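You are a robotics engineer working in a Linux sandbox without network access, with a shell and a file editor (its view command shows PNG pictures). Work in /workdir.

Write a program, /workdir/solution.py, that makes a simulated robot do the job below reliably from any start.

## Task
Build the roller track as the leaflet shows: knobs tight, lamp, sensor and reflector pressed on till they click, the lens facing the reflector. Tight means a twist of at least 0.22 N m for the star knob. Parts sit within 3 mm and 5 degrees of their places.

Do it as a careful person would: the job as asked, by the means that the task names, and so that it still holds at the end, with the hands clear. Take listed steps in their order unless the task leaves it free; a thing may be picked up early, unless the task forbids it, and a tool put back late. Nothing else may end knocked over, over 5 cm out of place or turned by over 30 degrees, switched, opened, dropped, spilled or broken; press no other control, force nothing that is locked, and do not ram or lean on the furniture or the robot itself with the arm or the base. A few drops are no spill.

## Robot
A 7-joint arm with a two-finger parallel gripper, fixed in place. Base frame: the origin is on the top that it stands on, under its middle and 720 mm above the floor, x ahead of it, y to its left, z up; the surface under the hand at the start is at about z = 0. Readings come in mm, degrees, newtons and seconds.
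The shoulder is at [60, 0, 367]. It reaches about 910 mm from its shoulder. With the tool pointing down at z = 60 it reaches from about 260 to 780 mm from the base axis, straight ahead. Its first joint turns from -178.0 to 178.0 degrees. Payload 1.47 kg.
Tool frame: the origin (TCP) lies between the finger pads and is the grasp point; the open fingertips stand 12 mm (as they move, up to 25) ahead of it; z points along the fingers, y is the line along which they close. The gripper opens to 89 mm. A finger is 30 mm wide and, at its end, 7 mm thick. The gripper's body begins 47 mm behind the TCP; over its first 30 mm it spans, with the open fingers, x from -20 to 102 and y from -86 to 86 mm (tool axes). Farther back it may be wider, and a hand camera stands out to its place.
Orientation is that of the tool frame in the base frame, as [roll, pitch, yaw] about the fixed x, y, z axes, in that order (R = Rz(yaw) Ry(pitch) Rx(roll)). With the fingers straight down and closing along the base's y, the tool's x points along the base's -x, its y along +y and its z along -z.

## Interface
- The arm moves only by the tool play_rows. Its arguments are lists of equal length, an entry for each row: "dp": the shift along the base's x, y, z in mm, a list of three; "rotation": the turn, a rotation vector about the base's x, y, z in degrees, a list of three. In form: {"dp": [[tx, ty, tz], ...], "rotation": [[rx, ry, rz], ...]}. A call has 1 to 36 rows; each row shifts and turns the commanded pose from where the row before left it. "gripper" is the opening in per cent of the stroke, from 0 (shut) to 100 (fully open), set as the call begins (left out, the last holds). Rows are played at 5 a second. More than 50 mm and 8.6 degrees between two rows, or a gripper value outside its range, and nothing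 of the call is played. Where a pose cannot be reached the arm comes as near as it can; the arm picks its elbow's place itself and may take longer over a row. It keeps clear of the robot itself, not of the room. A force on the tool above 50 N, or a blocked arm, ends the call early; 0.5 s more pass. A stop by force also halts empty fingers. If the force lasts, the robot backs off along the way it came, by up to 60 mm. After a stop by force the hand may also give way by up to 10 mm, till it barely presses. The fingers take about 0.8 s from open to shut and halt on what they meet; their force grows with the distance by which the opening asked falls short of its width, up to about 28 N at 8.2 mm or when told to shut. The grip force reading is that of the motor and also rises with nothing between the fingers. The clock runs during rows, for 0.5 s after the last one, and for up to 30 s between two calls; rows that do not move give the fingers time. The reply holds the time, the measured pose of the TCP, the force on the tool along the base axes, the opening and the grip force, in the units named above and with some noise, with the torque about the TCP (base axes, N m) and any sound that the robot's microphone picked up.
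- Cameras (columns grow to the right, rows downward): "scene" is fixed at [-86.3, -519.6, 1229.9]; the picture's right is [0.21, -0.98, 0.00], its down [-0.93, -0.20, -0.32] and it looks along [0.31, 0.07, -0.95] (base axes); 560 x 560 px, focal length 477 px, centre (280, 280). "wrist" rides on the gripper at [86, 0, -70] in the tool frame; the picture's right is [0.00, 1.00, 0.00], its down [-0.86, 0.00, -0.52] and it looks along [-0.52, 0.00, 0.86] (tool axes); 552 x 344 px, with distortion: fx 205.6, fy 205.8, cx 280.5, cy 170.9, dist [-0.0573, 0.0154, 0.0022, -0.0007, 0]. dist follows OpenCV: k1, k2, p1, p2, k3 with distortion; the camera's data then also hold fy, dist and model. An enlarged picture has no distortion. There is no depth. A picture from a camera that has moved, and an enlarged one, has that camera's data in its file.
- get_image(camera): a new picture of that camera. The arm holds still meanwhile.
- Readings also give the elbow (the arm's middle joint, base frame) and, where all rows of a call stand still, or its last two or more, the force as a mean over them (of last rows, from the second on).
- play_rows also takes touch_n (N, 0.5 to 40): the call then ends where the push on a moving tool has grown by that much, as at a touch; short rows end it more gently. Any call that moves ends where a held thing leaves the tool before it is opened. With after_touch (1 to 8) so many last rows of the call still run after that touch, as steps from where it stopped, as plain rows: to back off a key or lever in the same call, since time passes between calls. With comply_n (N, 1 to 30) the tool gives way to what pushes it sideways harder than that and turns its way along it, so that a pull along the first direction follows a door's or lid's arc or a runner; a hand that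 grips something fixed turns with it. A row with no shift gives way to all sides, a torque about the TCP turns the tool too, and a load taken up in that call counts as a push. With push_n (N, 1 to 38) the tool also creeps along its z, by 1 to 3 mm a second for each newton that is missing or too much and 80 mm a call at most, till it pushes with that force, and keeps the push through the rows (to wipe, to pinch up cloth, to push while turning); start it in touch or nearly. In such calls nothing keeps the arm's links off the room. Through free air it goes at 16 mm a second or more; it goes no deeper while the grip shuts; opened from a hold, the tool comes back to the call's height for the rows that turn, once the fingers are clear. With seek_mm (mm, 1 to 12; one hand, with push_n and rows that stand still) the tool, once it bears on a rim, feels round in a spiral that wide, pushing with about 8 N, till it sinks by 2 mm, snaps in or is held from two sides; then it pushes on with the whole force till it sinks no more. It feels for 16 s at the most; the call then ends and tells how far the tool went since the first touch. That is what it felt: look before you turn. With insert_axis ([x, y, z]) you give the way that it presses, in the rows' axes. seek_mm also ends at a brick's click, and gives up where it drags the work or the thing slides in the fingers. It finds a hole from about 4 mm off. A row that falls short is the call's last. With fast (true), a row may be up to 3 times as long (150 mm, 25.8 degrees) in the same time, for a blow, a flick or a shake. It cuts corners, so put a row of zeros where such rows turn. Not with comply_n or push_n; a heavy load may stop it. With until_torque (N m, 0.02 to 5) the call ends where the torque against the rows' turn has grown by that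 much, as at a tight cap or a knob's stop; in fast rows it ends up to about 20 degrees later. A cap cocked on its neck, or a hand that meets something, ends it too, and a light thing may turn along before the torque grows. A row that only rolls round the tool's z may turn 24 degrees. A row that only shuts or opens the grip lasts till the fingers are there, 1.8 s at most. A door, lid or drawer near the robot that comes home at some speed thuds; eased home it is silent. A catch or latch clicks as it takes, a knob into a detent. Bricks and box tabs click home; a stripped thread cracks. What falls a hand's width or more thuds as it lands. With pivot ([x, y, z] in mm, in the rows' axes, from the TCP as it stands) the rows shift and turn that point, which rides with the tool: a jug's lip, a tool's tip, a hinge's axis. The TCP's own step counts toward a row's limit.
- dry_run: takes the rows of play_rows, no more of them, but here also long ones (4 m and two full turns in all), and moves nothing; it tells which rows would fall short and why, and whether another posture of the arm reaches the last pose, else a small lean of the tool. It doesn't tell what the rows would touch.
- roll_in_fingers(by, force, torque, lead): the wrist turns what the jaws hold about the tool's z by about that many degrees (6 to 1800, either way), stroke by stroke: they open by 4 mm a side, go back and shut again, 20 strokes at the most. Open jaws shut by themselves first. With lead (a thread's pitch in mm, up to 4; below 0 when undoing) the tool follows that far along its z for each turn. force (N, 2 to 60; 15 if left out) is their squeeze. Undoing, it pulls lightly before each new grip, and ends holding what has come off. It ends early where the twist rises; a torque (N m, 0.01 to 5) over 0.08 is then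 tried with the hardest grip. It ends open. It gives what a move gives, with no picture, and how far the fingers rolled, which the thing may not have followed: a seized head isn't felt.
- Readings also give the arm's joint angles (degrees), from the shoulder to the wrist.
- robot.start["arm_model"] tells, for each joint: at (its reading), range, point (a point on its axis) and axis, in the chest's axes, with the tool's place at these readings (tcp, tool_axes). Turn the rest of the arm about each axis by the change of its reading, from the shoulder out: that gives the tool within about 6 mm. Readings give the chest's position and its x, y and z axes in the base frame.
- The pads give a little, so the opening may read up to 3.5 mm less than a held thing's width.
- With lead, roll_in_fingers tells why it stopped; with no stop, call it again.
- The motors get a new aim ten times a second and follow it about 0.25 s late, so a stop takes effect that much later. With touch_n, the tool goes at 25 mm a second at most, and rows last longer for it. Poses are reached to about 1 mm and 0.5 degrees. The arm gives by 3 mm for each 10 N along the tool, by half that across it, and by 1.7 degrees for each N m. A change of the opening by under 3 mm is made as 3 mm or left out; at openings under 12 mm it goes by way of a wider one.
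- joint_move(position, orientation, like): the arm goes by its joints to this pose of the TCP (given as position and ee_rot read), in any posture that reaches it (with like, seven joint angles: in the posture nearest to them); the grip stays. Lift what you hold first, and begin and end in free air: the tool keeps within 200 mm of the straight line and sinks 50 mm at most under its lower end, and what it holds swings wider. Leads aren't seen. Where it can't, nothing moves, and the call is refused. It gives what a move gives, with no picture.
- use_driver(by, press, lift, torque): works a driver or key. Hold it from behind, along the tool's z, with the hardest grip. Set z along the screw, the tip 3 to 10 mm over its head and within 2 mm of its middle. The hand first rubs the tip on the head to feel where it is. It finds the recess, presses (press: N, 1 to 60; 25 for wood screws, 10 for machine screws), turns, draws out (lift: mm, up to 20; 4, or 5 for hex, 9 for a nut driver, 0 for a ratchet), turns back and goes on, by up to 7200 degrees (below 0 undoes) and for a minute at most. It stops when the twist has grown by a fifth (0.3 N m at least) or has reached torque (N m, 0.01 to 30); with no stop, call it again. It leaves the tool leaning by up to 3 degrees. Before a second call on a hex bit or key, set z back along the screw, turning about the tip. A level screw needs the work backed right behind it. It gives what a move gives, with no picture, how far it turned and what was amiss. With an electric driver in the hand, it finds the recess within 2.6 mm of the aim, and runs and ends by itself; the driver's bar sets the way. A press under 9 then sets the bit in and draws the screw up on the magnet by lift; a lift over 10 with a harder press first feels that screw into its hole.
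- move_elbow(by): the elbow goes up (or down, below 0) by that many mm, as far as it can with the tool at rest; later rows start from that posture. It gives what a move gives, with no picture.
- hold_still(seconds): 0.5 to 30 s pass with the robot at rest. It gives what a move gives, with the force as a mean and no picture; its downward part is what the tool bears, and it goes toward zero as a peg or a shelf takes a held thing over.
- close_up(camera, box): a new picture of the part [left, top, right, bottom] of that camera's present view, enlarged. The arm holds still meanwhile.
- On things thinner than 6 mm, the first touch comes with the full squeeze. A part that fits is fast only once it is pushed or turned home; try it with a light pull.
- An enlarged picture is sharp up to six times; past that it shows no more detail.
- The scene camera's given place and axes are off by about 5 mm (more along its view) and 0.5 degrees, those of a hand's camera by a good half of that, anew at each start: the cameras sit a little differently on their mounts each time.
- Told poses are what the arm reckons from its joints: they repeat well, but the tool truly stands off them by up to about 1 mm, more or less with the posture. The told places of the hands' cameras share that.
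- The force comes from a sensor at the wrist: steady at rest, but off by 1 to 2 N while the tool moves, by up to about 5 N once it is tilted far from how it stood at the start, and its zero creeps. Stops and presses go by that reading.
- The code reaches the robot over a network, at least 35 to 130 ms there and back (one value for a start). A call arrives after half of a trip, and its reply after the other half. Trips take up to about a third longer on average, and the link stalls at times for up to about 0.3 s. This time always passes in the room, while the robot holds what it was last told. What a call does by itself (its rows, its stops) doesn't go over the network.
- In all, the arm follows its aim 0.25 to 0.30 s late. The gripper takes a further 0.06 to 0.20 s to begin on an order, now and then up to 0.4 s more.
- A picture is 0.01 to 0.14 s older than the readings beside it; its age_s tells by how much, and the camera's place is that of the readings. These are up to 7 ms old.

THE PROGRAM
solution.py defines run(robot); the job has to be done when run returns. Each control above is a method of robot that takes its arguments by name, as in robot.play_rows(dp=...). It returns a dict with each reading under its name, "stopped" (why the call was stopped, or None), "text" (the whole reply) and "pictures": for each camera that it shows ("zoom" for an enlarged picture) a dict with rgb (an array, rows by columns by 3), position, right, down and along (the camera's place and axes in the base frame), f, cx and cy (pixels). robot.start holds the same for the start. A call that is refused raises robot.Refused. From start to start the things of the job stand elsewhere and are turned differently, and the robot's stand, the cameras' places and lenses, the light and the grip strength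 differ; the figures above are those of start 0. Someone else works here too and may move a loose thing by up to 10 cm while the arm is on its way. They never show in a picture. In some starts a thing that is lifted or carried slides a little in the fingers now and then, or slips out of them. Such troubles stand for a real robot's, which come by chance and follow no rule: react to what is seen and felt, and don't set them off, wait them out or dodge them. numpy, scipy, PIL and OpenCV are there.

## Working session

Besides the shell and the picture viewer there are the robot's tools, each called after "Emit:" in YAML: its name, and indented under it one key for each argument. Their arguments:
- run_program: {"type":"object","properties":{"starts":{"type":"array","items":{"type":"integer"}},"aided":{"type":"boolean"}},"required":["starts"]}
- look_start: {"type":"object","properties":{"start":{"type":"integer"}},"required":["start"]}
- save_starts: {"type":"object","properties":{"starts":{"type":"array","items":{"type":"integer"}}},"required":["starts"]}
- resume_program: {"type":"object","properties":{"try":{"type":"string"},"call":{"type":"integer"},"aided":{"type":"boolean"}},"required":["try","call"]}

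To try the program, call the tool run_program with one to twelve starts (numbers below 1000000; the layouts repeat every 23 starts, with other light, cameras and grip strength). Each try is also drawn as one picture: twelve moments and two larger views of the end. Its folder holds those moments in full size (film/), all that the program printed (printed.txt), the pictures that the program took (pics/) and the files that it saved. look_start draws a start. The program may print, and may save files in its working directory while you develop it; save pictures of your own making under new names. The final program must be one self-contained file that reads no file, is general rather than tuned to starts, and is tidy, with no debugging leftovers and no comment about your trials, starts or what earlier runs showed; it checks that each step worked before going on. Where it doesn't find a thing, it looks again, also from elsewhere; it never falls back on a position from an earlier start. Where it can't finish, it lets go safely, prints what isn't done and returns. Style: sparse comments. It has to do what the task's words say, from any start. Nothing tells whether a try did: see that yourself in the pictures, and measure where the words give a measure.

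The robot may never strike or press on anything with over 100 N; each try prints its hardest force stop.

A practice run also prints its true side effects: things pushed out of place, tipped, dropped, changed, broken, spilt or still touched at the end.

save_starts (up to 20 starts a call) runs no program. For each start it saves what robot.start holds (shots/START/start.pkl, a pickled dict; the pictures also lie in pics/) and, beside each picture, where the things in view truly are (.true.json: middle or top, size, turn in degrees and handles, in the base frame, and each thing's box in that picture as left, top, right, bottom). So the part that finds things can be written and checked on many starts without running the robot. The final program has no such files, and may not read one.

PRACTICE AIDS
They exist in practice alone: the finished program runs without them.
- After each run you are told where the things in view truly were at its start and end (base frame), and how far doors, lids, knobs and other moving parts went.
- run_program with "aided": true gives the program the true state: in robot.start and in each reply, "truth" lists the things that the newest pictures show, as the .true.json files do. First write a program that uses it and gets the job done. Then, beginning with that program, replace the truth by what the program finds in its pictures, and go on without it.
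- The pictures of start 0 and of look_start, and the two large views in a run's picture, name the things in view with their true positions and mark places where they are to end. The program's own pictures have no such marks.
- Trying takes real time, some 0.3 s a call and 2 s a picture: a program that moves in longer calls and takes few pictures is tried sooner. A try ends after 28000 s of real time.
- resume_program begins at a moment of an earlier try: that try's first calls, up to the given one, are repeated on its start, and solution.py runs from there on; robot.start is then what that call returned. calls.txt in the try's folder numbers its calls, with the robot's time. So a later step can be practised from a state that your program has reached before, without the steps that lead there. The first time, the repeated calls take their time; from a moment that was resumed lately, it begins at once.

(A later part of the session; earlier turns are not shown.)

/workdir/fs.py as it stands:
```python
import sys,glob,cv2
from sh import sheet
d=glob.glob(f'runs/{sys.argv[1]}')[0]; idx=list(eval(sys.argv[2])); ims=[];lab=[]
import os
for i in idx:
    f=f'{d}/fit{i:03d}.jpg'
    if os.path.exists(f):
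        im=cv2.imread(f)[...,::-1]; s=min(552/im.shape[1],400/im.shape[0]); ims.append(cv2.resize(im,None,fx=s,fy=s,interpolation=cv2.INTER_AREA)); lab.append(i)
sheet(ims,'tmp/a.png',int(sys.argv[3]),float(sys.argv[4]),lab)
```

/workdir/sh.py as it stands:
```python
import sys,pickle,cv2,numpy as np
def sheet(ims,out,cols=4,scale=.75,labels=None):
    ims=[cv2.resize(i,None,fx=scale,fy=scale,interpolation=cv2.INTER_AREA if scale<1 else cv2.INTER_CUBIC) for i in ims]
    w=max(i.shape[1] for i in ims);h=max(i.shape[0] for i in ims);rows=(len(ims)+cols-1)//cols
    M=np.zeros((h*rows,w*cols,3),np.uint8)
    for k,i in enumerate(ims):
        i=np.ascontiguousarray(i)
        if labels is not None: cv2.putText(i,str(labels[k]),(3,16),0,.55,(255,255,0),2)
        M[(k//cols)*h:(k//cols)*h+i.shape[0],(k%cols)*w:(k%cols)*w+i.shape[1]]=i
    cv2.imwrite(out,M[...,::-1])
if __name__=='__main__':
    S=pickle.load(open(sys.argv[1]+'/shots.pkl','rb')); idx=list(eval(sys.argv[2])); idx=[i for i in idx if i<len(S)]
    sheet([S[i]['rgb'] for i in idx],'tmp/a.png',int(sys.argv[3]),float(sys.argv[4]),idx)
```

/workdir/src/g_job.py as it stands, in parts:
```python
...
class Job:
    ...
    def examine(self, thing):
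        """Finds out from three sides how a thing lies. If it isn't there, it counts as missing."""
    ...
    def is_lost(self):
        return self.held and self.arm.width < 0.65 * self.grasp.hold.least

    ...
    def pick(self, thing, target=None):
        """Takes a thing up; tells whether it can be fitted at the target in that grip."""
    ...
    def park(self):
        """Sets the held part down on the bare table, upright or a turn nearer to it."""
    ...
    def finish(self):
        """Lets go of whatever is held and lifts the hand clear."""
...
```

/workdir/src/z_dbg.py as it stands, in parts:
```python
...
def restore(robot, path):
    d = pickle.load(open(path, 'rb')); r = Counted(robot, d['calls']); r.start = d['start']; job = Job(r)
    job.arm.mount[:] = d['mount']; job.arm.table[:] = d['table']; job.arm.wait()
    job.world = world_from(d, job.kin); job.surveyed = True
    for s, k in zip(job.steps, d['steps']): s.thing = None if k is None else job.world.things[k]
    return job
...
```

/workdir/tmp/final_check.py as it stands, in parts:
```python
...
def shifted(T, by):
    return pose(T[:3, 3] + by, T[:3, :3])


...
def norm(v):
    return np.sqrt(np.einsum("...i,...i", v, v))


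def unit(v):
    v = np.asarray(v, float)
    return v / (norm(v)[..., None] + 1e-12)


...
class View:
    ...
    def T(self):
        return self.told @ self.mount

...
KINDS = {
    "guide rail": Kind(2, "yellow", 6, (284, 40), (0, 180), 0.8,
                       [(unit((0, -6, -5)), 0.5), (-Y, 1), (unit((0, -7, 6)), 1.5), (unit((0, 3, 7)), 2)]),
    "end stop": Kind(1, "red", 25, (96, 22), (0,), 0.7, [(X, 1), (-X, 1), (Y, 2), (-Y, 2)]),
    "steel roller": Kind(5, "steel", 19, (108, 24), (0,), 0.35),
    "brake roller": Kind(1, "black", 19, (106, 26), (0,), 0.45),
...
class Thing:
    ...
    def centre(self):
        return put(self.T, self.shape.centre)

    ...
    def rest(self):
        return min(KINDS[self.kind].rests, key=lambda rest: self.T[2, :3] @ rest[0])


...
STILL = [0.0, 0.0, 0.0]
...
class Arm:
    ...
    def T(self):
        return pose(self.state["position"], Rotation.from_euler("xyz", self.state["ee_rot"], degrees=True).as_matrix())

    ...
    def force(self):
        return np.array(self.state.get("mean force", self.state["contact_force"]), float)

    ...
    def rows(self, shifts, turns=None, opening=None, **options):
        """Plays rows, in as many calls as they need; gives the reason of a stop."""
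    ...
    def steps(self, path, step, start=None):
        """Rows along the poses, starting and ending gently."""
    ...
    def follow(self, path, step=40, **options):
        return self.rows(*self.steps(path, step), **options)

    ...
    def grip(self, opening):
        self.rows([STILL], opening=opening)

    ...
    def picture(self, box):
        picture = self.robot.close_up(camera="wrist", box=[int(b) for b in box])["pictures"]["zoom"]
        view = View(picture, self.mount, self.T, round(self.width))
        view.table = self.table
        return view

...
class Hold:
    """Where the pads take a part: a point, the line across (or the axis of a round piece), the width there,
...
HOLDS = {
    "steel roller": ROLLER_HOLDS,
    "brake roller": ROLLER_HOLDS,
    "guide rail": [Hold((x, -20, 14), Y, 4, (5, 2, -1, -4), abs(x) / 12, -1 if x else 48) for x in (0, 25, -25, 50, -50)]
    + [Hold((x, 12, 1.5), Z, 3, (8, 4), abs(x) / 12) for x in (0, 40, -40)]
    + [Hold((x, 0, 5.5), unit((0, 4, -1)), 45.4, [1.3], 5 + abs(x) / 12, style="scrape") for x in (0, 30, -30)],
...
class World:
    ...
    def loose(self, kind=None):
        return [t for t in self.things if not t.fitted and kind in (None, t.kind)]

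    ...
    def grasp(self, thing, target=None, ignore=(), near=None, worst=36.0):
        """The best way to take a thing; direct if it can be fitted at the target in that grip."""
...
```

View /workdir/tmp/a.png

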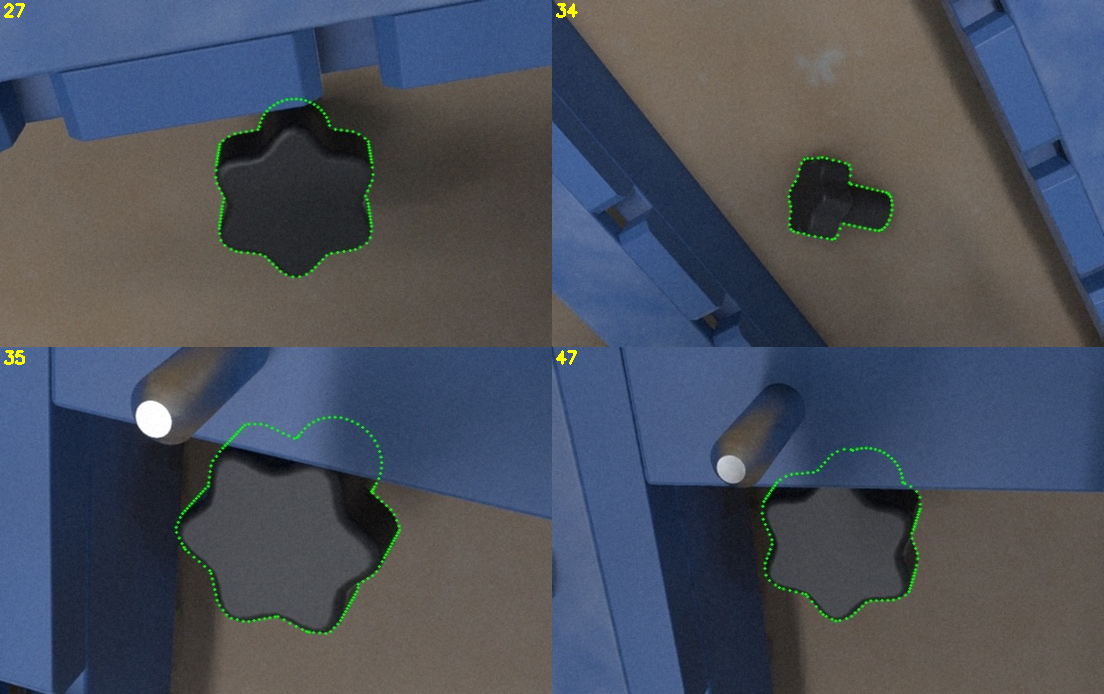

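```bash
cd /workdir && ls -la exp*.py | awk '{print $5,$7,$8,$9}'; for f in exp4.py exp5.py exp6.py; do echo "== $f"; head -c 2600 $f; done; ls runs | sed 's/_start.*//' | uniq -c | tr '\n' ' '; cat build.py
```

```text
836 24 06:38 exp1.py
1219 24 07:14 exp2.py
644 24 07:30 exp3.py
1068 24 07:37 exp4.py
3245 24 07:48 exp5.py
1425 24 10:23 exp6.py
== exp4.py
def run(robot):
    arm = Arm(robot); kin = arm.kin
    log(robot.start.keys())
    arm.follow([shifted(arm.T, Z * (300 - arm.T[2, 3]))], opening=40)
    b = heading(np.array([198, -100]) - kin.shoulder[:2])
    arm.reposture(kin.from_polar(b, 330, 250, 0, 0, 0))
    arm.follow([kin.from_polar(b, 240, 160, 0, 0, 0)])
    def rep():
        log('   allow', arm.state.get("joints allow a turn about the tool's z of"), 'elbow', arm.state['elbow'])
    for r in (210, 190, 170):
        G = kin.from_polar(b, r, 160, 0, 0, 0)
        d, t = arm.steps([G], 20)
        log(robot.dry_run(dp=np.array(d).tolist(), rotation=np.array(t).tolist())['text'])
        arm.follow([G], 20); rep()
    arm.follow([kin.from_polar(b, 170, 105, 0, 0, 0)], 20); rep()
    for s in (60, 120, 60, 0, -60, -120, 0):
        arm.follow([kin.from_polar(b, 170, 105, 0, 0, s)], 20); rep()
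    arm.follow([kin.from_polar(b, 170, 160, 0, 0, 0)], 20); rep()
    arm.follow([kin.from_polar(b, 300, 160, 0, 0, 0)], 20); rep()
    arm.follow([kin.from_polar(b - 30, 450, 160, 0, 0, 0)], 20); rep()
== exp5.py
def run(robot):
    import traceback
    job, first = restore(robot, '/workdir/runs/009_start7/state08.pkl')
    arm, w = job.arm, job.world
    arm.mount[:] = twist([-0.2,-1.45,-1.5,0.16,-0.07,0.06]); w.frame = flat(283.6,-289.2,0,-89.95)
    for t in w.things:
        if t.fitted: t.T = w.frame @ min((p for k,p,_ in STEPS if k==t.kind), key=lambda p: norm((w.frame@p)[:3,3]-t.T[:3,3]))
    def roll(deg, per=8, lead=0, **o):
        n = int(np.ceil(abs(deg)/per)); z = arm.T[:3,2]
        return arm.rows([z*lead*deg/360/n]*n, [z*deg/n]*n, **o)
    def pull():
        z = arm.T[2,3]
        arm.rows([[0,0,1]]*5, touch_n=40); arm.wait(); log('PULL', arm.force, arm.T[2,3]-z); arm.rows([[0,0,-1]]*4)
    try:
      for k,(off,tilt) in zip((8,9,10,11), ((0,0),(2,0),(-3.5,0),(0,4))):
        kind, place, lead_in = STEPS[k]; log('STEP', k, off, tilt)
        thing = min([t for t in w.things if t.kind == kind and not t.fitted], key=lambda t: norm(t.centre - arm.T[:3, 3]))
        job.pick(thing, w.frame @ place)
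        target = w.frame @ place
        Ts = [V for V in w.variants(kind, job.in_hand, target) if w.posture(V) is not None]
        T = min(Ts, key=lambda V: abs(w.posture(V)[6] + 130))
        job.travel(shifted(T, 41 * Z)); arm.wait(); job.refit_frame(place)
        T = min(w.variants(kind, job.in_hand, shifted(target, off*X) @ pose((0,0,13)) @ pose(R=turn(X,tilt)) @ pose((0,0,-13))), key=lambda V: row_count(V, arm.T, 1e3))
        for above in (12, 3): arm.follow([shifted(T, (lead_in + above) * Z)], 10)
        arm.follow([shifted(T, -3 * Z)], 2, touch_n=3)
        bottom = lambda: (arm.T @ job.in_hand)[:3,3].round(1)
        log("  error", untwist(inv(T) @ arm.T).round(2), 'bottom', bottom(), target[:3,3])
        arm.rows([STILL]*5, push_n=9, seek_mm=4); log("  pushed", bottom(), arm.state['text'].split('chest axes')[1][50:])
        for i in range(2):
            roll(120, push_n=5, comply_n=2); log("  turned", 120*i+120, bottom(), arm.force)
            pull()
        axis = bottom()[:2] if 0 else target[:2,3]
        for i in range(16):
            arm.grip(44)
            G = flat(*axis, 78.5 + tip_depth(30), heading(arm.T[:3,0])) @ pose(R=DOWN)
            if i == 0: arm.follow([G], 10)
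            roll(-240, 24)
            G = flat(*axis, 78.5 + tip_depth(30), heading(arm.T[:3,0])) @ pose(R=DOWN); arm.follow([G], 10)
            arm.grip(0)
            stop = roll(240, 8, 1, until_torque=0.1); log("  stroke", i, arm.T[:3,3], arm.force, arm.state['torque'], arm.width, arm.joints.round())
            if stop: break
        arm.wait()
        for== exp6.py
def run(robot):
    arm = Arm(Counted(robot))
    def where(kind, near):
        r = arm.robot.get_image(camera='scene')
        ts = [t for t in r['truth'] + arm.robot.close_up(camera='wrist', box=[100, 0, 450, 340])['truth'] if kind in t['name']]
        print(kind, [ (t.get('centre'), t.get('yaw'), t.get('tilt')) for t in ts if norm(np.array(t['centre'][:2]) - near) < 130])
    first = robot.get_image(camera='scene')['truth']
    layout0 = any('rail' in t['name'] and abs(t['centre'][1] + 752) < 3 for t in first)
    if layout0: kind, p, yaw, shift = 'rail', np.array([368, -370, 3.]), 180, np.array([35, 0, 0.])
    else: kind, p, yaw, shift = 'roller', np.array([345, -83, 30.]), 90, np.array([60, 0, 0.])
    arm.follow([shifted(arm.T, Z * (400 - arm.T[2, 3]))], opening=0)
    T = flat(*p[:2], p[2] + tip_depth(0), yaw) @ pose(R=DOWN)
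    arm.reposture(shifted(T, 250 * Z))
    arm.follow([shifted(T, 20 * Z)], 25, touch_n=8)
    where(kind, p[:2])
    for force, share in ((3, 0.5), (8, 0.5)):
        arm.follow([shifted(arm.T, -28 * Z)], 4, touch_n=3); print('touch', arm.T[:3, 3], T[2, 3], arm.force)
        arm.push(force, 4); print('push', arm.T[:3, 3], arm.force)
        arm.rows([shift * share / 8] * 8, push_n=force, insert_axis=[0, 0, -1]); print('drag', arm.T[:3, 3], arm.force)
        arm.follow([shifted(arm.T, 20 * Z)], 8)
        where(kind, p[:2])
    arm.follow([shifted(arm.T, 150 * Z)], 20)
      1 002       1 003       1 004       1 005       1 006      12 007       1 008       1 009       4 010       1 011       1 012       1 013       1 014       3 015       2 016       6 017       5 018       1 019       7 020       1 021       4 022       4 023       1 024       6 025       5 026       6 027       8 028      10 029      12 030       8 031       8 032 import sys,glob
files=[f for f in sorted(glob.glob('/workdir/src/*.py'))]+sys.argv[1:]
open('/workdir/solution.py','w').write('\n\n'.join(open(f).read() for f in files))
```

```bash
cd /workdir && grep -l "scrape\|hold \[.* 5.5\]" runs/*/log.txt; grep -H "guide rail.*5.5\]" runs/*/log.txt | cut -c1-170 | head -30; grep -H "examined guide rail" runs/0{20,21,22,23,24,25,26,27,28,29,30,32}*/log.txt | grep -v "up \[ *-\?0\.0* *-\?0\.0* *1" | cut -c1-150 | head -40
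```

```text
runs/024_start30/log.txt
runs/027_start37/log.txt
runs/022_start28/log.txt:  examined guide rail [ 451.7 -308.7   15.5] up [-0.    0.01  1.  ] yaw -87 [0.94, 0.82, 0.42, 0.42]
runs/022_start28/log.txt:  sight guide rail [ 451.6 -308.7   15.5] moved [ 0.  -0.2  0.  -0.   0.   0.1] score 0.99
runs/024_start30/log.txt:  grasp guide rail cost 60.0 hold [0.  0.  5.5] open 54 direct False z [ 0.14  0.   -0.99] rest 1.5
runs/024_start30/log.txt:  grasp guide rail cost 55.5 hold [0.  0.  5.5] open 54 direct False z [ 0.14  0.01 -0.99] rest 1.5
runs/024_start30/log.txt:  grasp guide rail cost 53.4 hold [0.  0.  5.5] open 67 direct False z [-0.13  0.04 -0.99] rest 1.5
runs/024_start30/log.txt:  grasp guide rail cost 52.8 hold [0.  0.  5.5] open 67 direct False z [-0.13  0.04 -0.99] rest 1.5
runs/024_start30/log.txt:  grasp guide rail cost 53.9 hold [0.  0.  5.5] open 67 direct False z [-0.    0.14 -0.99] rest 1.5
runs/024_start30/log.txt:  grasp guide rail cost 53.1 hold [0.  0.  5.5] open 67 direct False z [-0.    0.14 -0.99] rest 1.5
runs/024_start30/log.txt:  grasp guide rail cost 53.6 hold [0.  0.  5.5] open 67 direct False z [-0.08  0.13 -0.99] rest 1.5
runs/024_start30/log.txt:  grasp guide rail cost 52.8 hold [0.  0.  5.5] open 67 direct False z [-0.08  0.13 -0.99] rest 1.5
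runs/024_start30/log.txt:  grasp guide rail cost 52.8 hold [0.  0.  5.5] open 67 direct False z [-0.14  0.   -0.99] rest 1.5
runs/024_start30/log.txt:  grasp guide rail cost 52.8 hold [0.  0.  5.5] open 67 direct False z [-0.14  0.   -0.99] rest 1.5
runs/027_start37/log.txt:  grasp guide rail cost 53.9 hold [0.  0.  5.5] open 67 direct False z [-0.03  0.2  -0.98] rest 1.5
runs/020_start2/log.txt:  examined guide rail [ 459.9 -238.4    2.8] up [ 0.   -0.39 -0.92] yaw -90 [0.94, 0.39]
runs/020_start2/log.txt:  examined guide rail [ 459.9 -238.4    2.6] up [ 0.   -0.39 -0.92] yaw -90 [0.95, 0.34]
runs/020_start2/log.txt:  examined guide rail [ 459.9 -238.4    2.9] up [ 0.   -0.39 -0.92] yaw -90 [0.97, 0.5]
runs/020_start2/log.txt:  examined guide rail [ 459.9 -238.     3.4] up [ 0.   -0.39 -0.92] yaw -90 [0.95, 0.48]
runs/020_start2/log.txt:  examined guide rail [ 459.9 -238.2    2.8] up [ 0.   -0.39 -0.92] yaw -90 [0.95, 0.2]
runs/020_start2/log.txt:  examined guide rail [ 459.9 -238.5    2.8] up [ 0.   -0.39 -0.92] yaw -90 [0.95, 0.48]
runs/020_start2/log.txt:  examined guide rail [ 460.  -238.3    2.9] up [ 0.   -0.39 -0.92] yaw -90 [0.94, 0.48]
runs/022_start30/log.txt:  examined guide rail [ 452.5 -269.7    2. ] up [-0.   -0.38 -0.93] yaw -89 [0.93, 0.83]
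runs/022_start30/log.txt:  examined guide rail [ 455.5 -268.     2.3] up [-0.   -0.38 -0.92] yaw -87 [0.91, 0.83]
runs/022_start30/log.txt:  examined guide rail [ 455.6 -267.8    2.8] up [ 0.   -0.38 -0.92] yaw -87 [0.89, 0.23]
runs/022_start30/log.txt:  examined guide rail [ 455.6 -267.9    2.8] up [ 0.   -0.38 -0.92] yaw -87 [0.86, 0.4]
runs/022_start30/log.txt:  examined guide rail [ 455.4 -267.8    2.5] up [ 0.   -0.38 -0.92] yaw -87 [0.88, 0.38]
runs/022_start30/log.txt:  examined guide rail [ 455.5 -268.     2.9] up [ 0.   -0.38 -0.92] yaw -87 [0.85, 0.18]
runs/022_start30/log.txt:  examined guide rail [ 455.5 -268.     2.8] up [ 0.   -0.38 -0.92] yaw -87 [0.89, 0.32]
runs/022_start30/log.txt:  examined guide rail [ 455.6 -268.     2.8] up [ 0.   -0.38 -0.92] yaw -87 [0.86, 0.46]
runs/022_start30/log.txt:  examined guide rail [ 455.4 -268.     2.2] up [ 0.   -0.38 -0.92] yaw -87 [0.92, 0.26]
runs/024_start30/log.txt:  examined guide rail [581.  204.4   2.5] up [ 0.   -0.38 -0.93] yaw 75 [0.97, 0.89]
runs/024_start30/log.txt:  examined guide rail [511.5 155.9   1.2] up [-0.   -0.38 -0.93] yaw 0 [0.91, 0.24]
runs/024_start30/log.txt:  examined guide rail [542.1 223.6   2. ] up [-0.01 -0.38 -0.92] yaw 30 [0.83, 0.73]
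runs/024_start30/log.txt:  examined guide rail [539.  177.8   1.6] up [-0.   -0.37 -0.93] yaw 89 [0.98, 0.9]
runs/027_start37/log.txt:  examined guide rail [ 401.9 -123.    27.3] up [-0.19 -0.43 -0.88] yaw 13 [0.67, 0.67, 0.42, 0.42]
runs/027_start37/log.txt:  examined guide rail [ 383.4 -130.1   39.5] up [0.19 0.01 0.98] yaw -167 [0.91, 0.38]grep: runs/021*/log.txt: No such file or directory
```

```bash
cd /workdir && grep -n "guide rail\|TROUBLE\|hand#\|INJECT" runs/024_start30/log.txt | cut -c1-140 | sed -n 1,75p; n=$(grep -n "5.5\] open 67" runs/024_start30/log.txt | sed -n 2p | cut -d: -f1); sed -n "$n,$((n+22))p" runs/024_start30/log.txt | cut -c1-200
```

```text
2:STEP 7 guide rail calls 346 t 1067.2
3:  grasp guide rail cost 60.0 hold [0.  0.  5.5] open 54 direct False z [ 0.14  0.   -0.99] rest 1.5
7:  sight guide rail [ 456.2 -267.6    2. ] moved [-1.9 -3.4  1.4 -0.  -0.8 -1.9] score 0.90
8:  grasp guide rail cost 55.5 hold [0.  0.  5.5] open 54 direct False z [ 0.14  0.01 -0.99] rest 1.5
17:  hand#1 H0 0.0 0.1 -2.1 0.5 0.92
18:  park guide rail at [554. 212.  31.] up [ 0.   0.8 -0.7] z [ 0.86 -0.24 -0.45]
27:  hand#2 H0 -0.0 0.4 0.4 -0.5 0.97
43:   lump guide rail [581. 204.   2.] up [ 0.   -0.38 -0.93] fill 0.83 score 0.97 others [(0.7, 0), (0.63, 0), (0.62, 0), (0.46, 2)]
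44:   lump guide rail [568. 154.   3.] up [ 0.   -0.37 -0.93] fill 0.74 score 0.89 others [(0.62, 0), (0.36, 1), (0.3, 1), (0.29, 0.5)]
45:  examined guide rail [581.  204.4   2.5] up [ 0.   -0.38 -0.93] yaw 75 [0.97, 0.89]
46:  grasp guide rail cost 53.4 hold [0.  0.  5.5] open 67 direct False z [-0.13  0.04 -0.99] rest 1.5
50:  sight guide rail [581.3 205.1   2.5] moved [ 0.8  0.1 -0.  -0.   0.   0. ] score 0.87
51:  grasp guide rail cost 52.8 hold [0.  0.  5.5] open 67 direct False z [-0.13  0.04 -0.99] rest 1.5
60:  hand#7 H0 -0.0 -0.0 -2.1 0.2 0.92
61:  park guide rail at [513. 189.  31.] up [ 0.   0.8 -0.7] z [-0.   -0.89 -0.45]
65:  hand#8 H0 0.0 0.6 0.6 -0.3 0.97
79:   lump guide rail [511. 156.   1.] up [-0.   -0.38 -0.93] fill 0.82 score 0.91 others [(0.61, 0), (0.6, 0), (0.59, 0), (0.44, 0)]
80:   lump guide rail [519. 154.  14.] up [ 0.01  0.78 -0.63] fill 0.71 score 0.24 others [(0.18, 0), (0.11, 1)]
81:  examined guide rail [511.5 155.9   1.2] up [-0.   -0.38 -0.93] yaw 0 [0.91, 0.24]
82:  grasp guide rail cost 53.9 hold [0.  0.  5.5] open 67 direct False z [-0.    0.14 -0.99] rest 1.5
86:  sight guide rail [510.8 156.7   1.2] moved [-0.6 -0.8  0.3  0.   0.   0.1] score 0.90
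87:  grasp guide rail cost 53.1 hold [0.  0.  5.5] open 67 direct False z [-0.    0.14 -0.99] rest 1.5
96:  hand#13 H0 0.0 -0.4 -2.8 -0.2 0.93
97:  park guide rail at [528. 247.  31.] up [ 0.   0.8 -0.7] z [ 0.45 -0.77 -0.45]
102:  hand#14 H0 0.0 0.3 1.6 0.3 0.94
117:   lump guide rail [542. 224.   2.] up [-0.01 -0.38 -0.92] fill 0.81 score 0.83 others [(0.82, 2), (0.58, 0), (0.57, 0), (0.53, 0)]
118:   lump guide rail [587. 249.   2.] up [-0.01 -0.38 -0.93] fill 0.71 score 0.73 others [(0.53, 0), (0.37, 2), (0.37, 1), (0.28, 0.5)]
119:  examined guide rail [542.1 223.6   2. ] up [-0.01 -0.38 -0.92] yaw 30 [0.83, 0.73]
120:  grasp guide rail cost 53.6 hold [0.  0.  5.5] open 67 direct False z [-0.08  0.13 -0.99] rest 1.5
124:  sight guide rail [542.3 224.2   2. ] moved [ 0.5 -0.4  0.2 -0.  -0.  -0. ] score 0.88
125:  grasp guide rail cost 52.8 hold [0.  0.  5.5] open 67 direct False z [-0.08  0.13 -0.99] rest 1.5
134:  hand#19 H0 0.0 -0.4 -2.3 0.3 0.95
135:  park guide rail at [514. 180.  31.] up [ 0.   0.8 -0.7] z [ 0.89 -0.   -0.45]
140:  hand#20 H0 0.0 0.2 0.8 0.1 0.98
157:   lump guide rail [539. 178.   2.] up [-0.   -0.37 -0.93] fill 0.83 score 0.98 others [(0.89, 2), (0.59, 0), (0.56, 0), (0.47, 0)]
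158:   lump guide rail [538. 141.   2.] up [ 0.   -0.37 -0.93] fill 0.82 score 0.90 others [(0.48, 0), (0.46, 2), (0.43, 0), (0.38, 1)]
159:  examined guide rail [539.  177.8   1.6] up [-0.   -0.37 -0.93] yaw 89 [0.98, 0.9]
160:  grasp guide rail cost 52.8 hold [0.  0.  5.5] open 67 direct False z [-0.14  0.   -0.99] rest 1.5
165:  sight guide rail [538.3 178.4   1.6] moved [ 0.6 -0.7  0.3 -0.  -0.  -0.1] score 0.84
166:  grasp guide rail cost 52.8 hold [0.  0.  5.5] open 67 direct False z [-0.14  0.   -0.99] rest 1.5
175:  hand#25 H0 0.0 -0.2 -2.2 -0.1 0.98
176:  park guide rail at [575. 164.  31.] up [ 0.   0.8 -0.7] z [ 0.77 -0.45 -0.45]
  grasp guide rail cost 52.8 hold [0.  0.  5.5] open 67 direct False z [-0.13  0.04 -0.99] rest 1.5
    . 1167.8 play_ [-0.1 0.6 -0.7] {'gripper': 75.3} p[595.9 200.9 103.3] r[-172.0 -0.1 75.2] F[0.2 0.1 -0.2] T[-0.03 0.03 0.0] w66.9/0.1 q[6 43 16 95 -8 50 -51]  
    . 1169.7 play_ [-3.7 1.0 -29.4] {'touch_n': 6} p[592.1 201.7 74.5] r[-171.6 -0.2 75.2] F[0.8 0.0 -0.1] T[0.0 0.11 0.01] w66.9/0.0 q[6 46 16 95 -9 48 -51]  
    . 1172.2 play_ [-5.9 2.0 -45.2] {'touch_n': 6} p[586.4 203.6 29.2] r[-172.1 -0.1 75.1] F[0.7 -0.2 -0.1] T[0.02 0.1 0.01] w66.9/0.1 q[7 51 14 96 -10 42 -50]  
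    . 1174.1 play_ [0.0 0.0 -7.0] {'touch_n': 2} p[587.1 203.9 23.9] r[-172.1 -0.1 75.1] F[0.1 -0.1 0.3] T[0.0 0.06 -0.01] w66.9/0.1 q[7 51 14 95 -10 42 -50] stopped in row 7: the force on the tool ch
    . 1175.8 play_ [0.0 0.0 0.0] {'gripper': 0.0} p[588.2 204.1 26.4] r[-172.4 -0.2 75.1] F[1.46 -0.4 2.94] T[-0.21 0.19 -0.08] w46.1/22.9 q[7 51 14 95 -10 42 -50]  
    . 1179.4 play_ [0.0 0.0 75.0] {'touch_n': 12} p[586.3 204.0 98.8] r[-172.3 -0.2 75.1] F[0.4 -0.3 -2.7] T[0.05 0.04 -0.01] w46.1/22.6 q[6 42 16 98 -9 48 -50]  
    . 1180.5 hold_  {'seconds': 0.5} p[586.2 204.0 98.6] r[-172.3 -0.2 75.1] F[0.33 -0.43 -2.73] T[0.06 0.04 -0.01] w46.1/22.6 q[6 42 16 98 -9 48 -50]  
    # picture 7
  hand#7 H0 -0.0 -0.0 -2.1 0.2 0.92
  park guide rail at [513. 189.  31.] up [ 0.   0.8 -0.7] z [-0.   -0.89 -0.45]
    . 1185.0 play_ [-73.6 -1.9 -12.3] {} p[512.9 201.8 85.5] r[116.8 0.2 0.0] F[0.8 -1.0 -3.5] T[-0.11 0.06 -0.11] w46.1/22.9 q[53 63 -14 76 -30 90 55]  
    . 1186.1 hold_  {'seconds': 0.5} p[513.2 201.6 86.4] r[116.8 0.3 0.0] F[0.69 -0.97 -3.42] T[-0.08 0.04 -0.08] w46.1/22.6 q[53 63 -14 76 -30 90 55]  
    # picture 8
  hand#8 H0 0.0 0.6 0.6 -0.3 0.97
    . 1187.0 play_ [-0.7 1.0 0.2] {} p[512.4 203.1 86.9] r[116.7 -0.2 0.0] F[0.9 -1.2 -3.4] T[-0.08 0.06 -0.12] w46.1/22.2 q[53 63 -14 76 -30 90 55]  
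    . 1189.9 play_ [0.1 -0.5 -66.3] {'touch_n': 4} p[512.7 203.3 42.0] r[116.7 -0.2 0.0] F[0.6 -1.3 -3.3] T[-0.07 0.04 -0.08] w46.1/22.5 q[52 70 -14 72 -29 88 57] stopped in row 9: the force on the to
    . 1190.8 play_ [0.0 0.0 0.0] {'gripper': 57.8} p[513.5 203.7 43.1] r[116.7 -0.2 0.0] F[0.64 -1.45 -0.57] T[0.07 0.03 -0.13] w51.2/0.1 q[52 70 -14 72 -29 88 56]  
    . 1192.6 play_ [-0.1 53.6 27.0] {} p[512.4 256.5 68.9] r[116.5 -0.1 0.1] F[1.0 -1.5 -1.1] T[-0.03 0.06 -0.14] w51.5/0.0 q[54 75 -13 57 -27 99 53]  
    . 1196.5 play_ [-1.3 -101.3 95.0] {'gripper': 100.0} p[511.0 155.0 163.8] r[179.7 0.0 -93.6] F[0.5 -0.2 -0.7] T[0.02 0.07 0.0] w89.0/0.0 q[39 17 -20 126 10 38 106]  
    . 1197.5 hold_  {'seconds': 0.5} p[511.0 155.2 163.6] r[179.7 -0.1 -93.5] F[0.48 -0.1 -0.57] T[-0.01 0.07 0.0] w89.0/0.1 q[39 17 -20 126 10 38 106]  
    # picture 9
    . 1201.6 play_ [24.8 34.2 0.3] {'gripper': 100.0} p[536.1 190.1 164.0] r[-179.8 0.3 21.9] F[0.5 0.3 -0.7] T[-0.04 0.06 0.0] w89.0/0.1 q[22 22 0 118 0 41 0]  
```

```bash
cd /workdir && ls runs/024_start30 | head -60 | tr '\n' ' '; python3 fs.py 024_start30 "[6,7,8,14]" 2 1.0; tail -n 12 runs/024_start30/solution.py; grep -n "RESUME" runs/024_start30/solution.py; head -3 runs/024_start30/calls.txt; wc -l runs/024_start30/calls.txt; grep -h "'push_n': 9 .*28" runs/0{28,29,30}*/log.txt | cut -c1-175 | head
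```

```text
calls.txt film film.png fit000.jpg fit001.jpg fit002.jpg fit005.jpg fit006.jpg fit007.jpg fit008.jpg fit011.jpg fit012.jpg fit013.jpg fit014.jpg fit017.jpg fit018.jpg fit019.jpg fit020.jpg fit023.jpg fit024.jpg fit025.jpg log.txt pics printed.txt shots.pkl solution.py state07.pkl     try: job.finish()
    except Exception: log(traceback.format_exc())
    dump()


RESUME='/workdir/runs/022_start30/state07.pkl'
SHORT=True
_inst = Job.install
def _install(self, step):
    if sum(bool(s.thing) for s in self.steps) > 7: raise RuntimeError('done')
    _inst(self, step)
Job.install = _install
2224:RESUME = None
2240:    job = restore(robot, RESUME) if RESUME else Job(Counted(robot))
2251:RESUME='/workdir/runs/022_start30/state07.pkl'
1 1.8 s play_rows
2 3.9 s joint_move
3 5.0 s hold_still
632 runs/024_start30/calls.txt
    . 497.2 play_ [99.9 5.2 0.0] {'push_n': 9 'insert_axis': [0 0 -1] 'touch_n': 28} p[498.4 190.8 53.7] r[-179.9 -0.1 -86.9] F[-3.9 -0.3 10.7] T[-0.06 0.14 0.0] w0.0/22.2 q[1
    . 421.9 play_ [25.0 -0.0 0.0] {'push_n': 9 'insert_axis': [0 0 -1] 'touch_n': 28} p[271.4 -85.7 59.4] r[179.6 14.9 -90.1] F[-0.5 0.0 5.6] T[-0.14 0.09 0.0] w0.0/22.1 q[-9 
    . 564.2 play_ [70.0 -0.1 0.0] {'push_n': 9 'insert_axis': [0 0 -1] 'touch_n': 28} p[318.4 -23.1 39.0] r[-169.1 -10.6 89.3] F[0.8 1.0 0.9] T[-0.17 0.13 0.05] w0.0/22.3 q[8 
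    . 688.0 play_ [-49.9 86.6 0.0] {'push_n': 9 'insert_axis': [0 0 -1] 'touch_n': 28} p[372.8 -665.0 32.6] r[-173.9 -42.5 -54.0] F[1.3 -1.6 8.4] T[-0.14 -0.01 -0.1] w0.0/19.4
    . 986.5 play_ [0.0 0.0 0.0] {'push_n': 9 'insert_axis': [0 0 -1]} p[416.7 -423.4 28.6] r[-179.7 0.0 179.2] F[-2.07 2.92 8.15] T[-0.02 0.02 0.02] w0.0/22.2 q[-30 48 -20 105
    . 989.4 play_ [39.0 -22.5 0.0] {'push_n': 9 'insert_axis': [0 0 -1] 'touch_n': 28} p[455.8 -444.6 28.5] r[-179.7 -0.1 179.4] F[0.0 2.2 7.3] T[-0.05 -0.05 0.05] w0.0/22.4 q
    . 1274.7 play_ [70.0 -1.5 0.0] {'push_n': 9 'insert_axis': [0 0 -1] 'touch_n': 28} p[434.4 -422.6 68.8] r[179.8 0.0 -1.4] F[-2.6 2.0 9.0] T[-0.09 0.03 0.0] w0.0/22.1 q[-34
    . 579.5 play_ [99.4 -11.3 0.0] {'push_n': 9 'insert_axis': [0 0 -1] 'touch_n': 28} p[477.5 491.5 54.3] r[179.7 -0.2 83.2] F[-2.9 -1.7 8.5] T[-0.02 -0.02 -0.01] w0.0/21.9 q
    . 718.6 play_ [0.0 0.0 0.0] {'push_n': 9 'insert_axis': [0 0 -1]} p[436.4 41.4 28.4] r[-180.0 0.1 -96.2] F[-3.38 -0.06 8.64] T[-0.07 0.02 -0.01] w0.0/22.0 q[2 27 3 145 -9 
    . 721.4 play_ [39.0 -22.5 0.0] {'push_n': 9 'insert_axis': [0 0 -1] 'touch_n': 28} p[475.3 21.5 28.5] r[-179.7 0.2 -96.1] F[-3.4 2.9 10.1] T[-0.04 0.09 -0.03] w0.0/22.0 q[
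```

View /workdir/tmp/a.png

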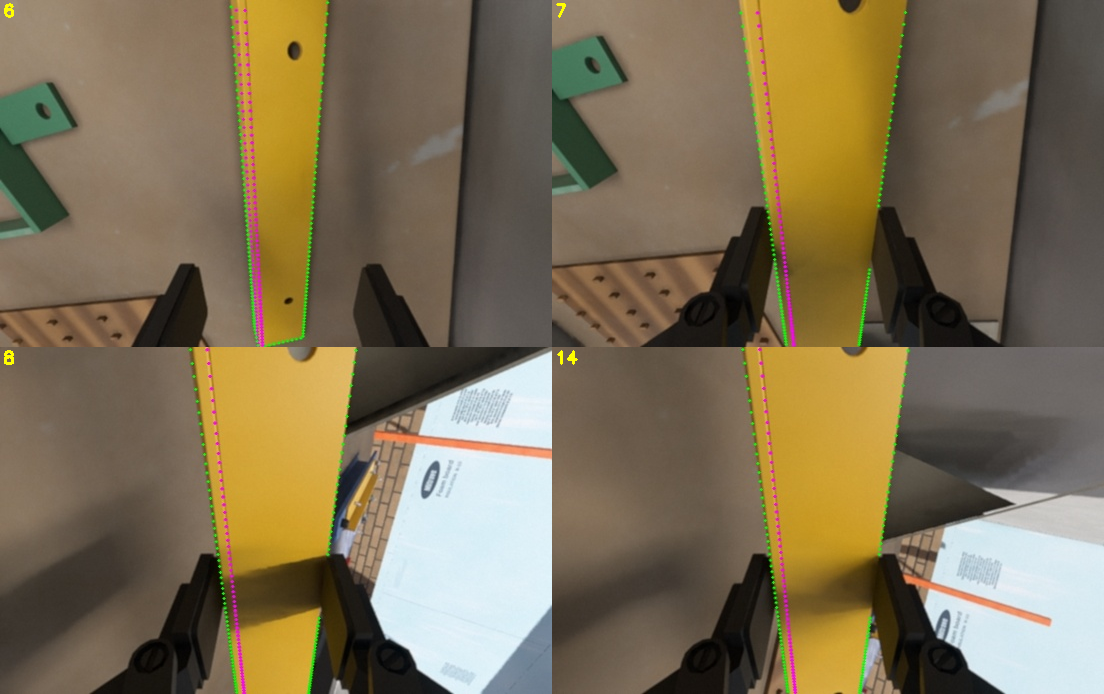

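```bash
cd /workdir && cat > exp7.py <<'E'
K, BITE, REST = 6, 1.0, (0, -11, 8)
def run(robot):
    import traceback
    HOLDS["guide rail"][-3:] = [Hold((x, 0, 22 / K), unit((0, K, -1)), 44 * np.hypot(1, 1 / K), [BITE], 5 + abs(x) / 12, style="scrape") for x in (0, 30, -30)]
    KINDS["guide rail"].rests[3] = (unit(REST), 1.5)
    job = restore(robot, '/workdir/runs/024_start30/state07.pkl'); JOB.append(job)
    w, arm = job.world, job.arm
    try:
        thing = w.loose("guide rail")[0]; target = w.frame @ job.steps[7].place
        for k in range(3):
            try:
                job.pick(thing, target); job.park()
            except Trouble as t:
                log('TROUBLE', t)
                if job.is_lost(): job.held = None
                arm.follow([shifted(arm.T, 60 * Z)], 15)
            job.examine(thing)
            print(k, thing.centre.round(), thing.T[2, :3].round(2))
            if thing.rest[1] < 1.2: break
    except Exception:
        log(traceback.format_exc()); print('FAILED')
    job.finish()
E
python3 build.py exp7.py; grep -n "calls" runs/024_start30/log.txt | head -2
```

```text
2:STEP 7 guide rail calls 346 t 1067.2
```

Emit:
resume_program:
  try: "024_start30"
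  call: 345

```text
start 30: the program ran to its end; ended at 914 s after 118 calls; force stops 0; side effects: none; picture: runs/033_start30/film.png
truly, at the start (base frame, mm): steel roller middle [245.0, 95.0, 21.0], turned -90.0 degrees; steel roller middle [245.0, 33.0, 21.0], turned -90.0 degrees; steel roller middle [245.0, -29.0, 21.0], turned -90.0 degrees; steel roller middle [401.0, 95.0, 21.0], turned -90.0 degrees; steel roller middle [401.0, 33.0, 21.0], turned -90.0 degrees; brake roller middle [401.0, -29.0, 21.0], turned -90.0 degrees; guide rail middle [440.0, -229.0, 11.0], turned -84.0 degrees; guide rail middle [449.0, -622.0, 11.0], turned -88.0 degrees; end stop middle [283.0, -388.0, 23.0], turned 52.0 degrees; star knob middle [90.0, -289.0, 18.0], turned 7.0 degrees; star knob middle [139.0, -720.0, 18.0], turned 147.0 degrees; star knob middle [215.0, -607.0, 18.0], turned 34.0 degrees; star knob middle [130.0, -445.0, 18.0], turned 37.0 degrees; light sensor middle [121.0, -774.0, 25.0], turned 66.0 degrees; reflector middle [135.0, -579.0, 27.0], turned -62.0 degrees; signal lamp middle [594.0, -513.0, 26.0], turned 135.0 degrees
truly, at the end (base frame, mm): steel roller middle [283.0, -367.0, 44.0], turned -90.0 degrees; steel roller middle [283.0, -263.0, 44.0], turned -90.0 degrees; steel roller middle [283.0, -211.0, 44.0], turned -90.0 degrees; steel roller middle [284.0, -159.0, 44.0], turned -90.0 degrees; steel roller middle [284.0, -317.0, 44.0], turned -90.0 degrees; brake roller middle [284.0, -419.0, 44.0], turned -90.0 degrees; guide rail middle [528.0, 191.0, 3.0], turned 15.0 degrees; guide rail middle [363.0, -291.0, 63.0], turned -90.0 degrees; end stop middle [44.0, -410.0, 23.0], turned -15.0 degrees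; star knob middle [90.0, -289.0, 18.0], turned 7.0 degrees; star knob middle [139.0, -720.0, 18.0], turned 147.0 degrees; star knob middle [215.0, -607.0, 18.0], turned 34.0 degrees; star knob middle [130.0, -445.0, 18.0], turned 37.0 degrees; light sensor middle [121.0, -774.0, 25.0], turned 66.0 degrees; reflector middle [135.0, -579.0, 27.0], turned -62.0 degrees; signal lamp middle [594.0, -513.0, 26.0], turned 135.0 degrees
0 [583. 204.   3.] [ 0.   -0.38 -0.93]
1 [528. 139.   2.] [ 0.   -0.38 -0.92]
2 [528. 190.   2.] [-0.   -0.39 -0.92]
```

```bash
cd /workdir && cp tmp/final_v1.py solution.py; n=$(grep -n "grasp guide" runs/033_start30/log.txt | sed -n 4p | cut -d: -f1); sed -n "$n,$((n+19))p" runs/033_start30/log.txt | cut -c1-185; grep "TROUBLE\|park" runs/033_start30/log.txt
```

```text
  grasp guide rail cost 54.0 hold [0.         0.         3.66666667] open 67 direct False z [-0.15  0.26 -0.95] rest 1.5
    . 811.0 play_ [-0.7 -0.6 -0.0] {'gripper': 75.3} p[599.8 177.4 102.5] r[-166.9 -12.1 73.0] F[1.0 -0.5 0.0] T[0.07 0.12 0.02] w66.9/0.0 q[15 41 -3 97 25 50 -79]  
    . 812.9 play_ [-4.3 7.6 -28.6] {'touch_n': 6} p[595.7 184.6 73.9] r[-166.8 -12.1 72.5] F[1.1 -1.0 0.2] T[0.14 0.13 0.02] w66.9/0.1 q[15 44 -2 98 25 47 -79]  
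    . 815.4 play_ [-7.2 12.0 -42.9] {'touch_n': 6} p[588.4 197.0 30.8] r[-167.3 -11.6 72.6] F[1.0 -0.4 0.1] T[0.04 0.12 0.03] w66.9/0.1 q[16 49 0 97 26 42 -79]  
    . 816.8 play_ [0.0 0.0 -7.0] {'touch_n': 2} p[588.5 196.8 29.4] r[-167.3 -11.6 72.5] F[0.9 -0.7 0.8] T[0.07 0.12 0.03] w66.9/0.1 q[16 49 0 97 26 41 -79] stopped in row 4: the force 
    . 818.4 play_ [0.0 0.0 0.0] {'gripper': 0.0} p[589.1 196.8 30.8] r[-167.5 -11.6 73.0] F[0.41 -1.12 3.14] T[0.0 -0.02 0.01] w45.1/22.4 q[16 49 0 97 26 42 -79]  
    . 822.1 play_ [0.0 0.0 75.0] {'touch_n': 12} p[589.0 195.9 104.2] r[-167.3 -11.5 72.9] F[0.9 -0.5 -1.8] T[0.04 0.09 0.02] w45.1/23.4 q[16 39 -1 100 23 48 -76]  
    . 823.1 hold_  {'seconds': 0.5} p[588.7 196.1 103.8] r[-167.2 -11.5 72.9] F[0.95 -0.38 -1.7] T[0.03 0.1 0.03] w45.1/23.3 q[16 40 -1 100 23 48 -76]  
    # picture 14
  hand#14 H0 -0.5 0.0 1.5 0.2 0.86
  park guide rail at [535. 169.  31.] up [ 0.   0.8 -0.6] z [-0.03 -0.9  -0.44]
    . 829.2 play_ [-53.4 -8.8 -14.7] {} p[534.5 187.8 89.0] r[116.1 -5.4 -4.2] F[1.4 -1.4 -3.4] T[-0.05 0.1 -0.19] w45.1/22.8 q[53 66 -19 72 -27 90 57]  
    . 830.4 hold_  {'seconds': 0.5} p[534.8 187.7 89.5] r[116.1 -5.4 -4.2] F[1.5 -1.14 -2.72] T[0.02 0.1 -0.22] w45.1/22.9 q[53 66 -19 72 -27 90 57]  
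    # picture 15
  hand#15 H0 -0.3 0.4 0.8 -0.2 0.94
    . 831.4 play_ [0.7 0.4 -0.0] {} p[536.3 187.8 88.5] r[116.1 -5.4 -4.2] F[1.4 -1.1 -2.8] T[0.01 0.09 -0.2] w45.1/22.7 q[53 67 -19 71 -27 91 57]  
    . 834.2 play_ [-0.8 0.3 -65.0] {'touch_n': 4} p[535.1 189.2 42.5] r[116.3 -5.3 -4.2] F[0.5 -0.9 -0.7] T[0.19 0.09 -0.12] w45.1/22.6 q[52 73 -18 67 -26 89 59] stopped in row 9: the f
    . 835.7 play_ [0.0 0.0 0.0] {'gripper': 56.9} p[535.8 188.0 44.0] r[116.1 -5.2 -4.1] F[0.62 -2.11 1.24] T[0.14 0.06 -0.12] w49.9/0.0 q[52 73 -18 67 -26 89 58]  
    . 837.5 play_ [1.5 53.9 26.3] {} p[536.7 242.1 69.0] r[115.9 -5.1 -4.1] F[1.0 -1.1 -1.1] T[-0.06 0.06 -0.15] w50.6/0.1 q[53 80 -18 48 -25 101 55]  
    . 841.2 play_ [-6.9 -106.8 95.3] {'gripper': 100.0} p[529.9 135.5 164.8] r[179.9 0.0 -96.7] F[0.9 0.1 -0.3] T[-0.02 0.13 0.0] w89.0/0.1 q[40 19 -24 123 12 40 104]  
  park guide rail at [554. 212.  31.] up [ 0.   0.8 -0.6] z [ 0.87 -0.23 -0.45]
  park guide rail at [535. 169.  31.] up [ 0.   0.8 -0.6] z [-0.03 -0.9  -0.44]
  park guide rail at [520. 219.  31.] up [ 0.   0.8 -0.6] z [ 0.25 -0.86 -0.45]
```

```bash
cd /workdir && cat > exp7.py <<'E'
K, BITE, REST = 6, 1.0, (0, -11, 8)
def run(robot):
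    import traceback
    HOLDS["guide rail"][-3:] = [Hold((x, 0, 22 / K), unit((0, K, -1)), 44 * np.hypot(1, 1 / K), [BITE], 5 + abs(x) / 12, style="scrape") for x in (0, 30, -30)]
    KINDS["guide rail"].rests[3] = (unit(REST), 1.5)
    job = restore(robot, '/workdir/runs/024_start30/state07.pkl'); JOB.append(job)
    w, arm = job.world, job.arm
    def tell(what):
        arm.picture([150, 100, 400, 300])
        ts = [t for t in arm.robot.truth if 'rail' in t['name'] and norm(np.array(t['centre']) - arm.T[:3, 3]) < 110]
        print(what, arm.T[:3, 3].round(1), round(arm.width, 1), arm.force.round(1), [{k: v for k, v in t.items() if k not in ('name', 'box', 'size', 'handles')} for t in ts])
    MODES = iter(['slant', 'flat', 'fast'])
    def release(spare=12):
        mode = next(MODES); print(mode, 'z', arm.T[:3, 2].round(2), 'up', (arm.T @ job.in_hand)[2, :3].round(2))
        tell('touched')
        job.held.T, job.held = arm.T @ job.in_hand, None
        arm.grip(job.grasp.hold.width + spare); tell('opened')
        back = -arm.T[:3, 2] if mode == 'slant' else unit(-arm.T[:3, 2] * [1, 1, 0])
        if mode == 'fast':
            arm.rows([Z * 1.5]); arm.rows([back * 45, STILL], fast=True); tell('fast')
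        else:
            for d in (4, 4, 6, 8, 10):
                arm.rows([back * d]); tell(f'back {d}')
        arm.follow([shifted(arm.T, -40 * arm.T[:3, 2])], 18)
    job.release = release
    try:
        thing = w.loose("guide rail")[0]; target = w.frame @ job.steps[7].place
        for k in range(3):
            try:
                job.pick(thing, target); tell('picked'); job.park()
            except Trouble as t:
                log('TROUBLE', t)
                if job.is_lost(): job.held = None
                arm.follow([shifted(arm.T, 60 * Z)], 15)
            job.examine(thing)
            print(k, thing.centre.round(), thing.T[2, :3].round(2))
            if thing.rest[1] < 1.2: break
    except Exception:
        log(traceback.format_exc()); print('FAILED')
    job.finish()
E
python3 build.py exp7.py
```

```text
(no output)
```

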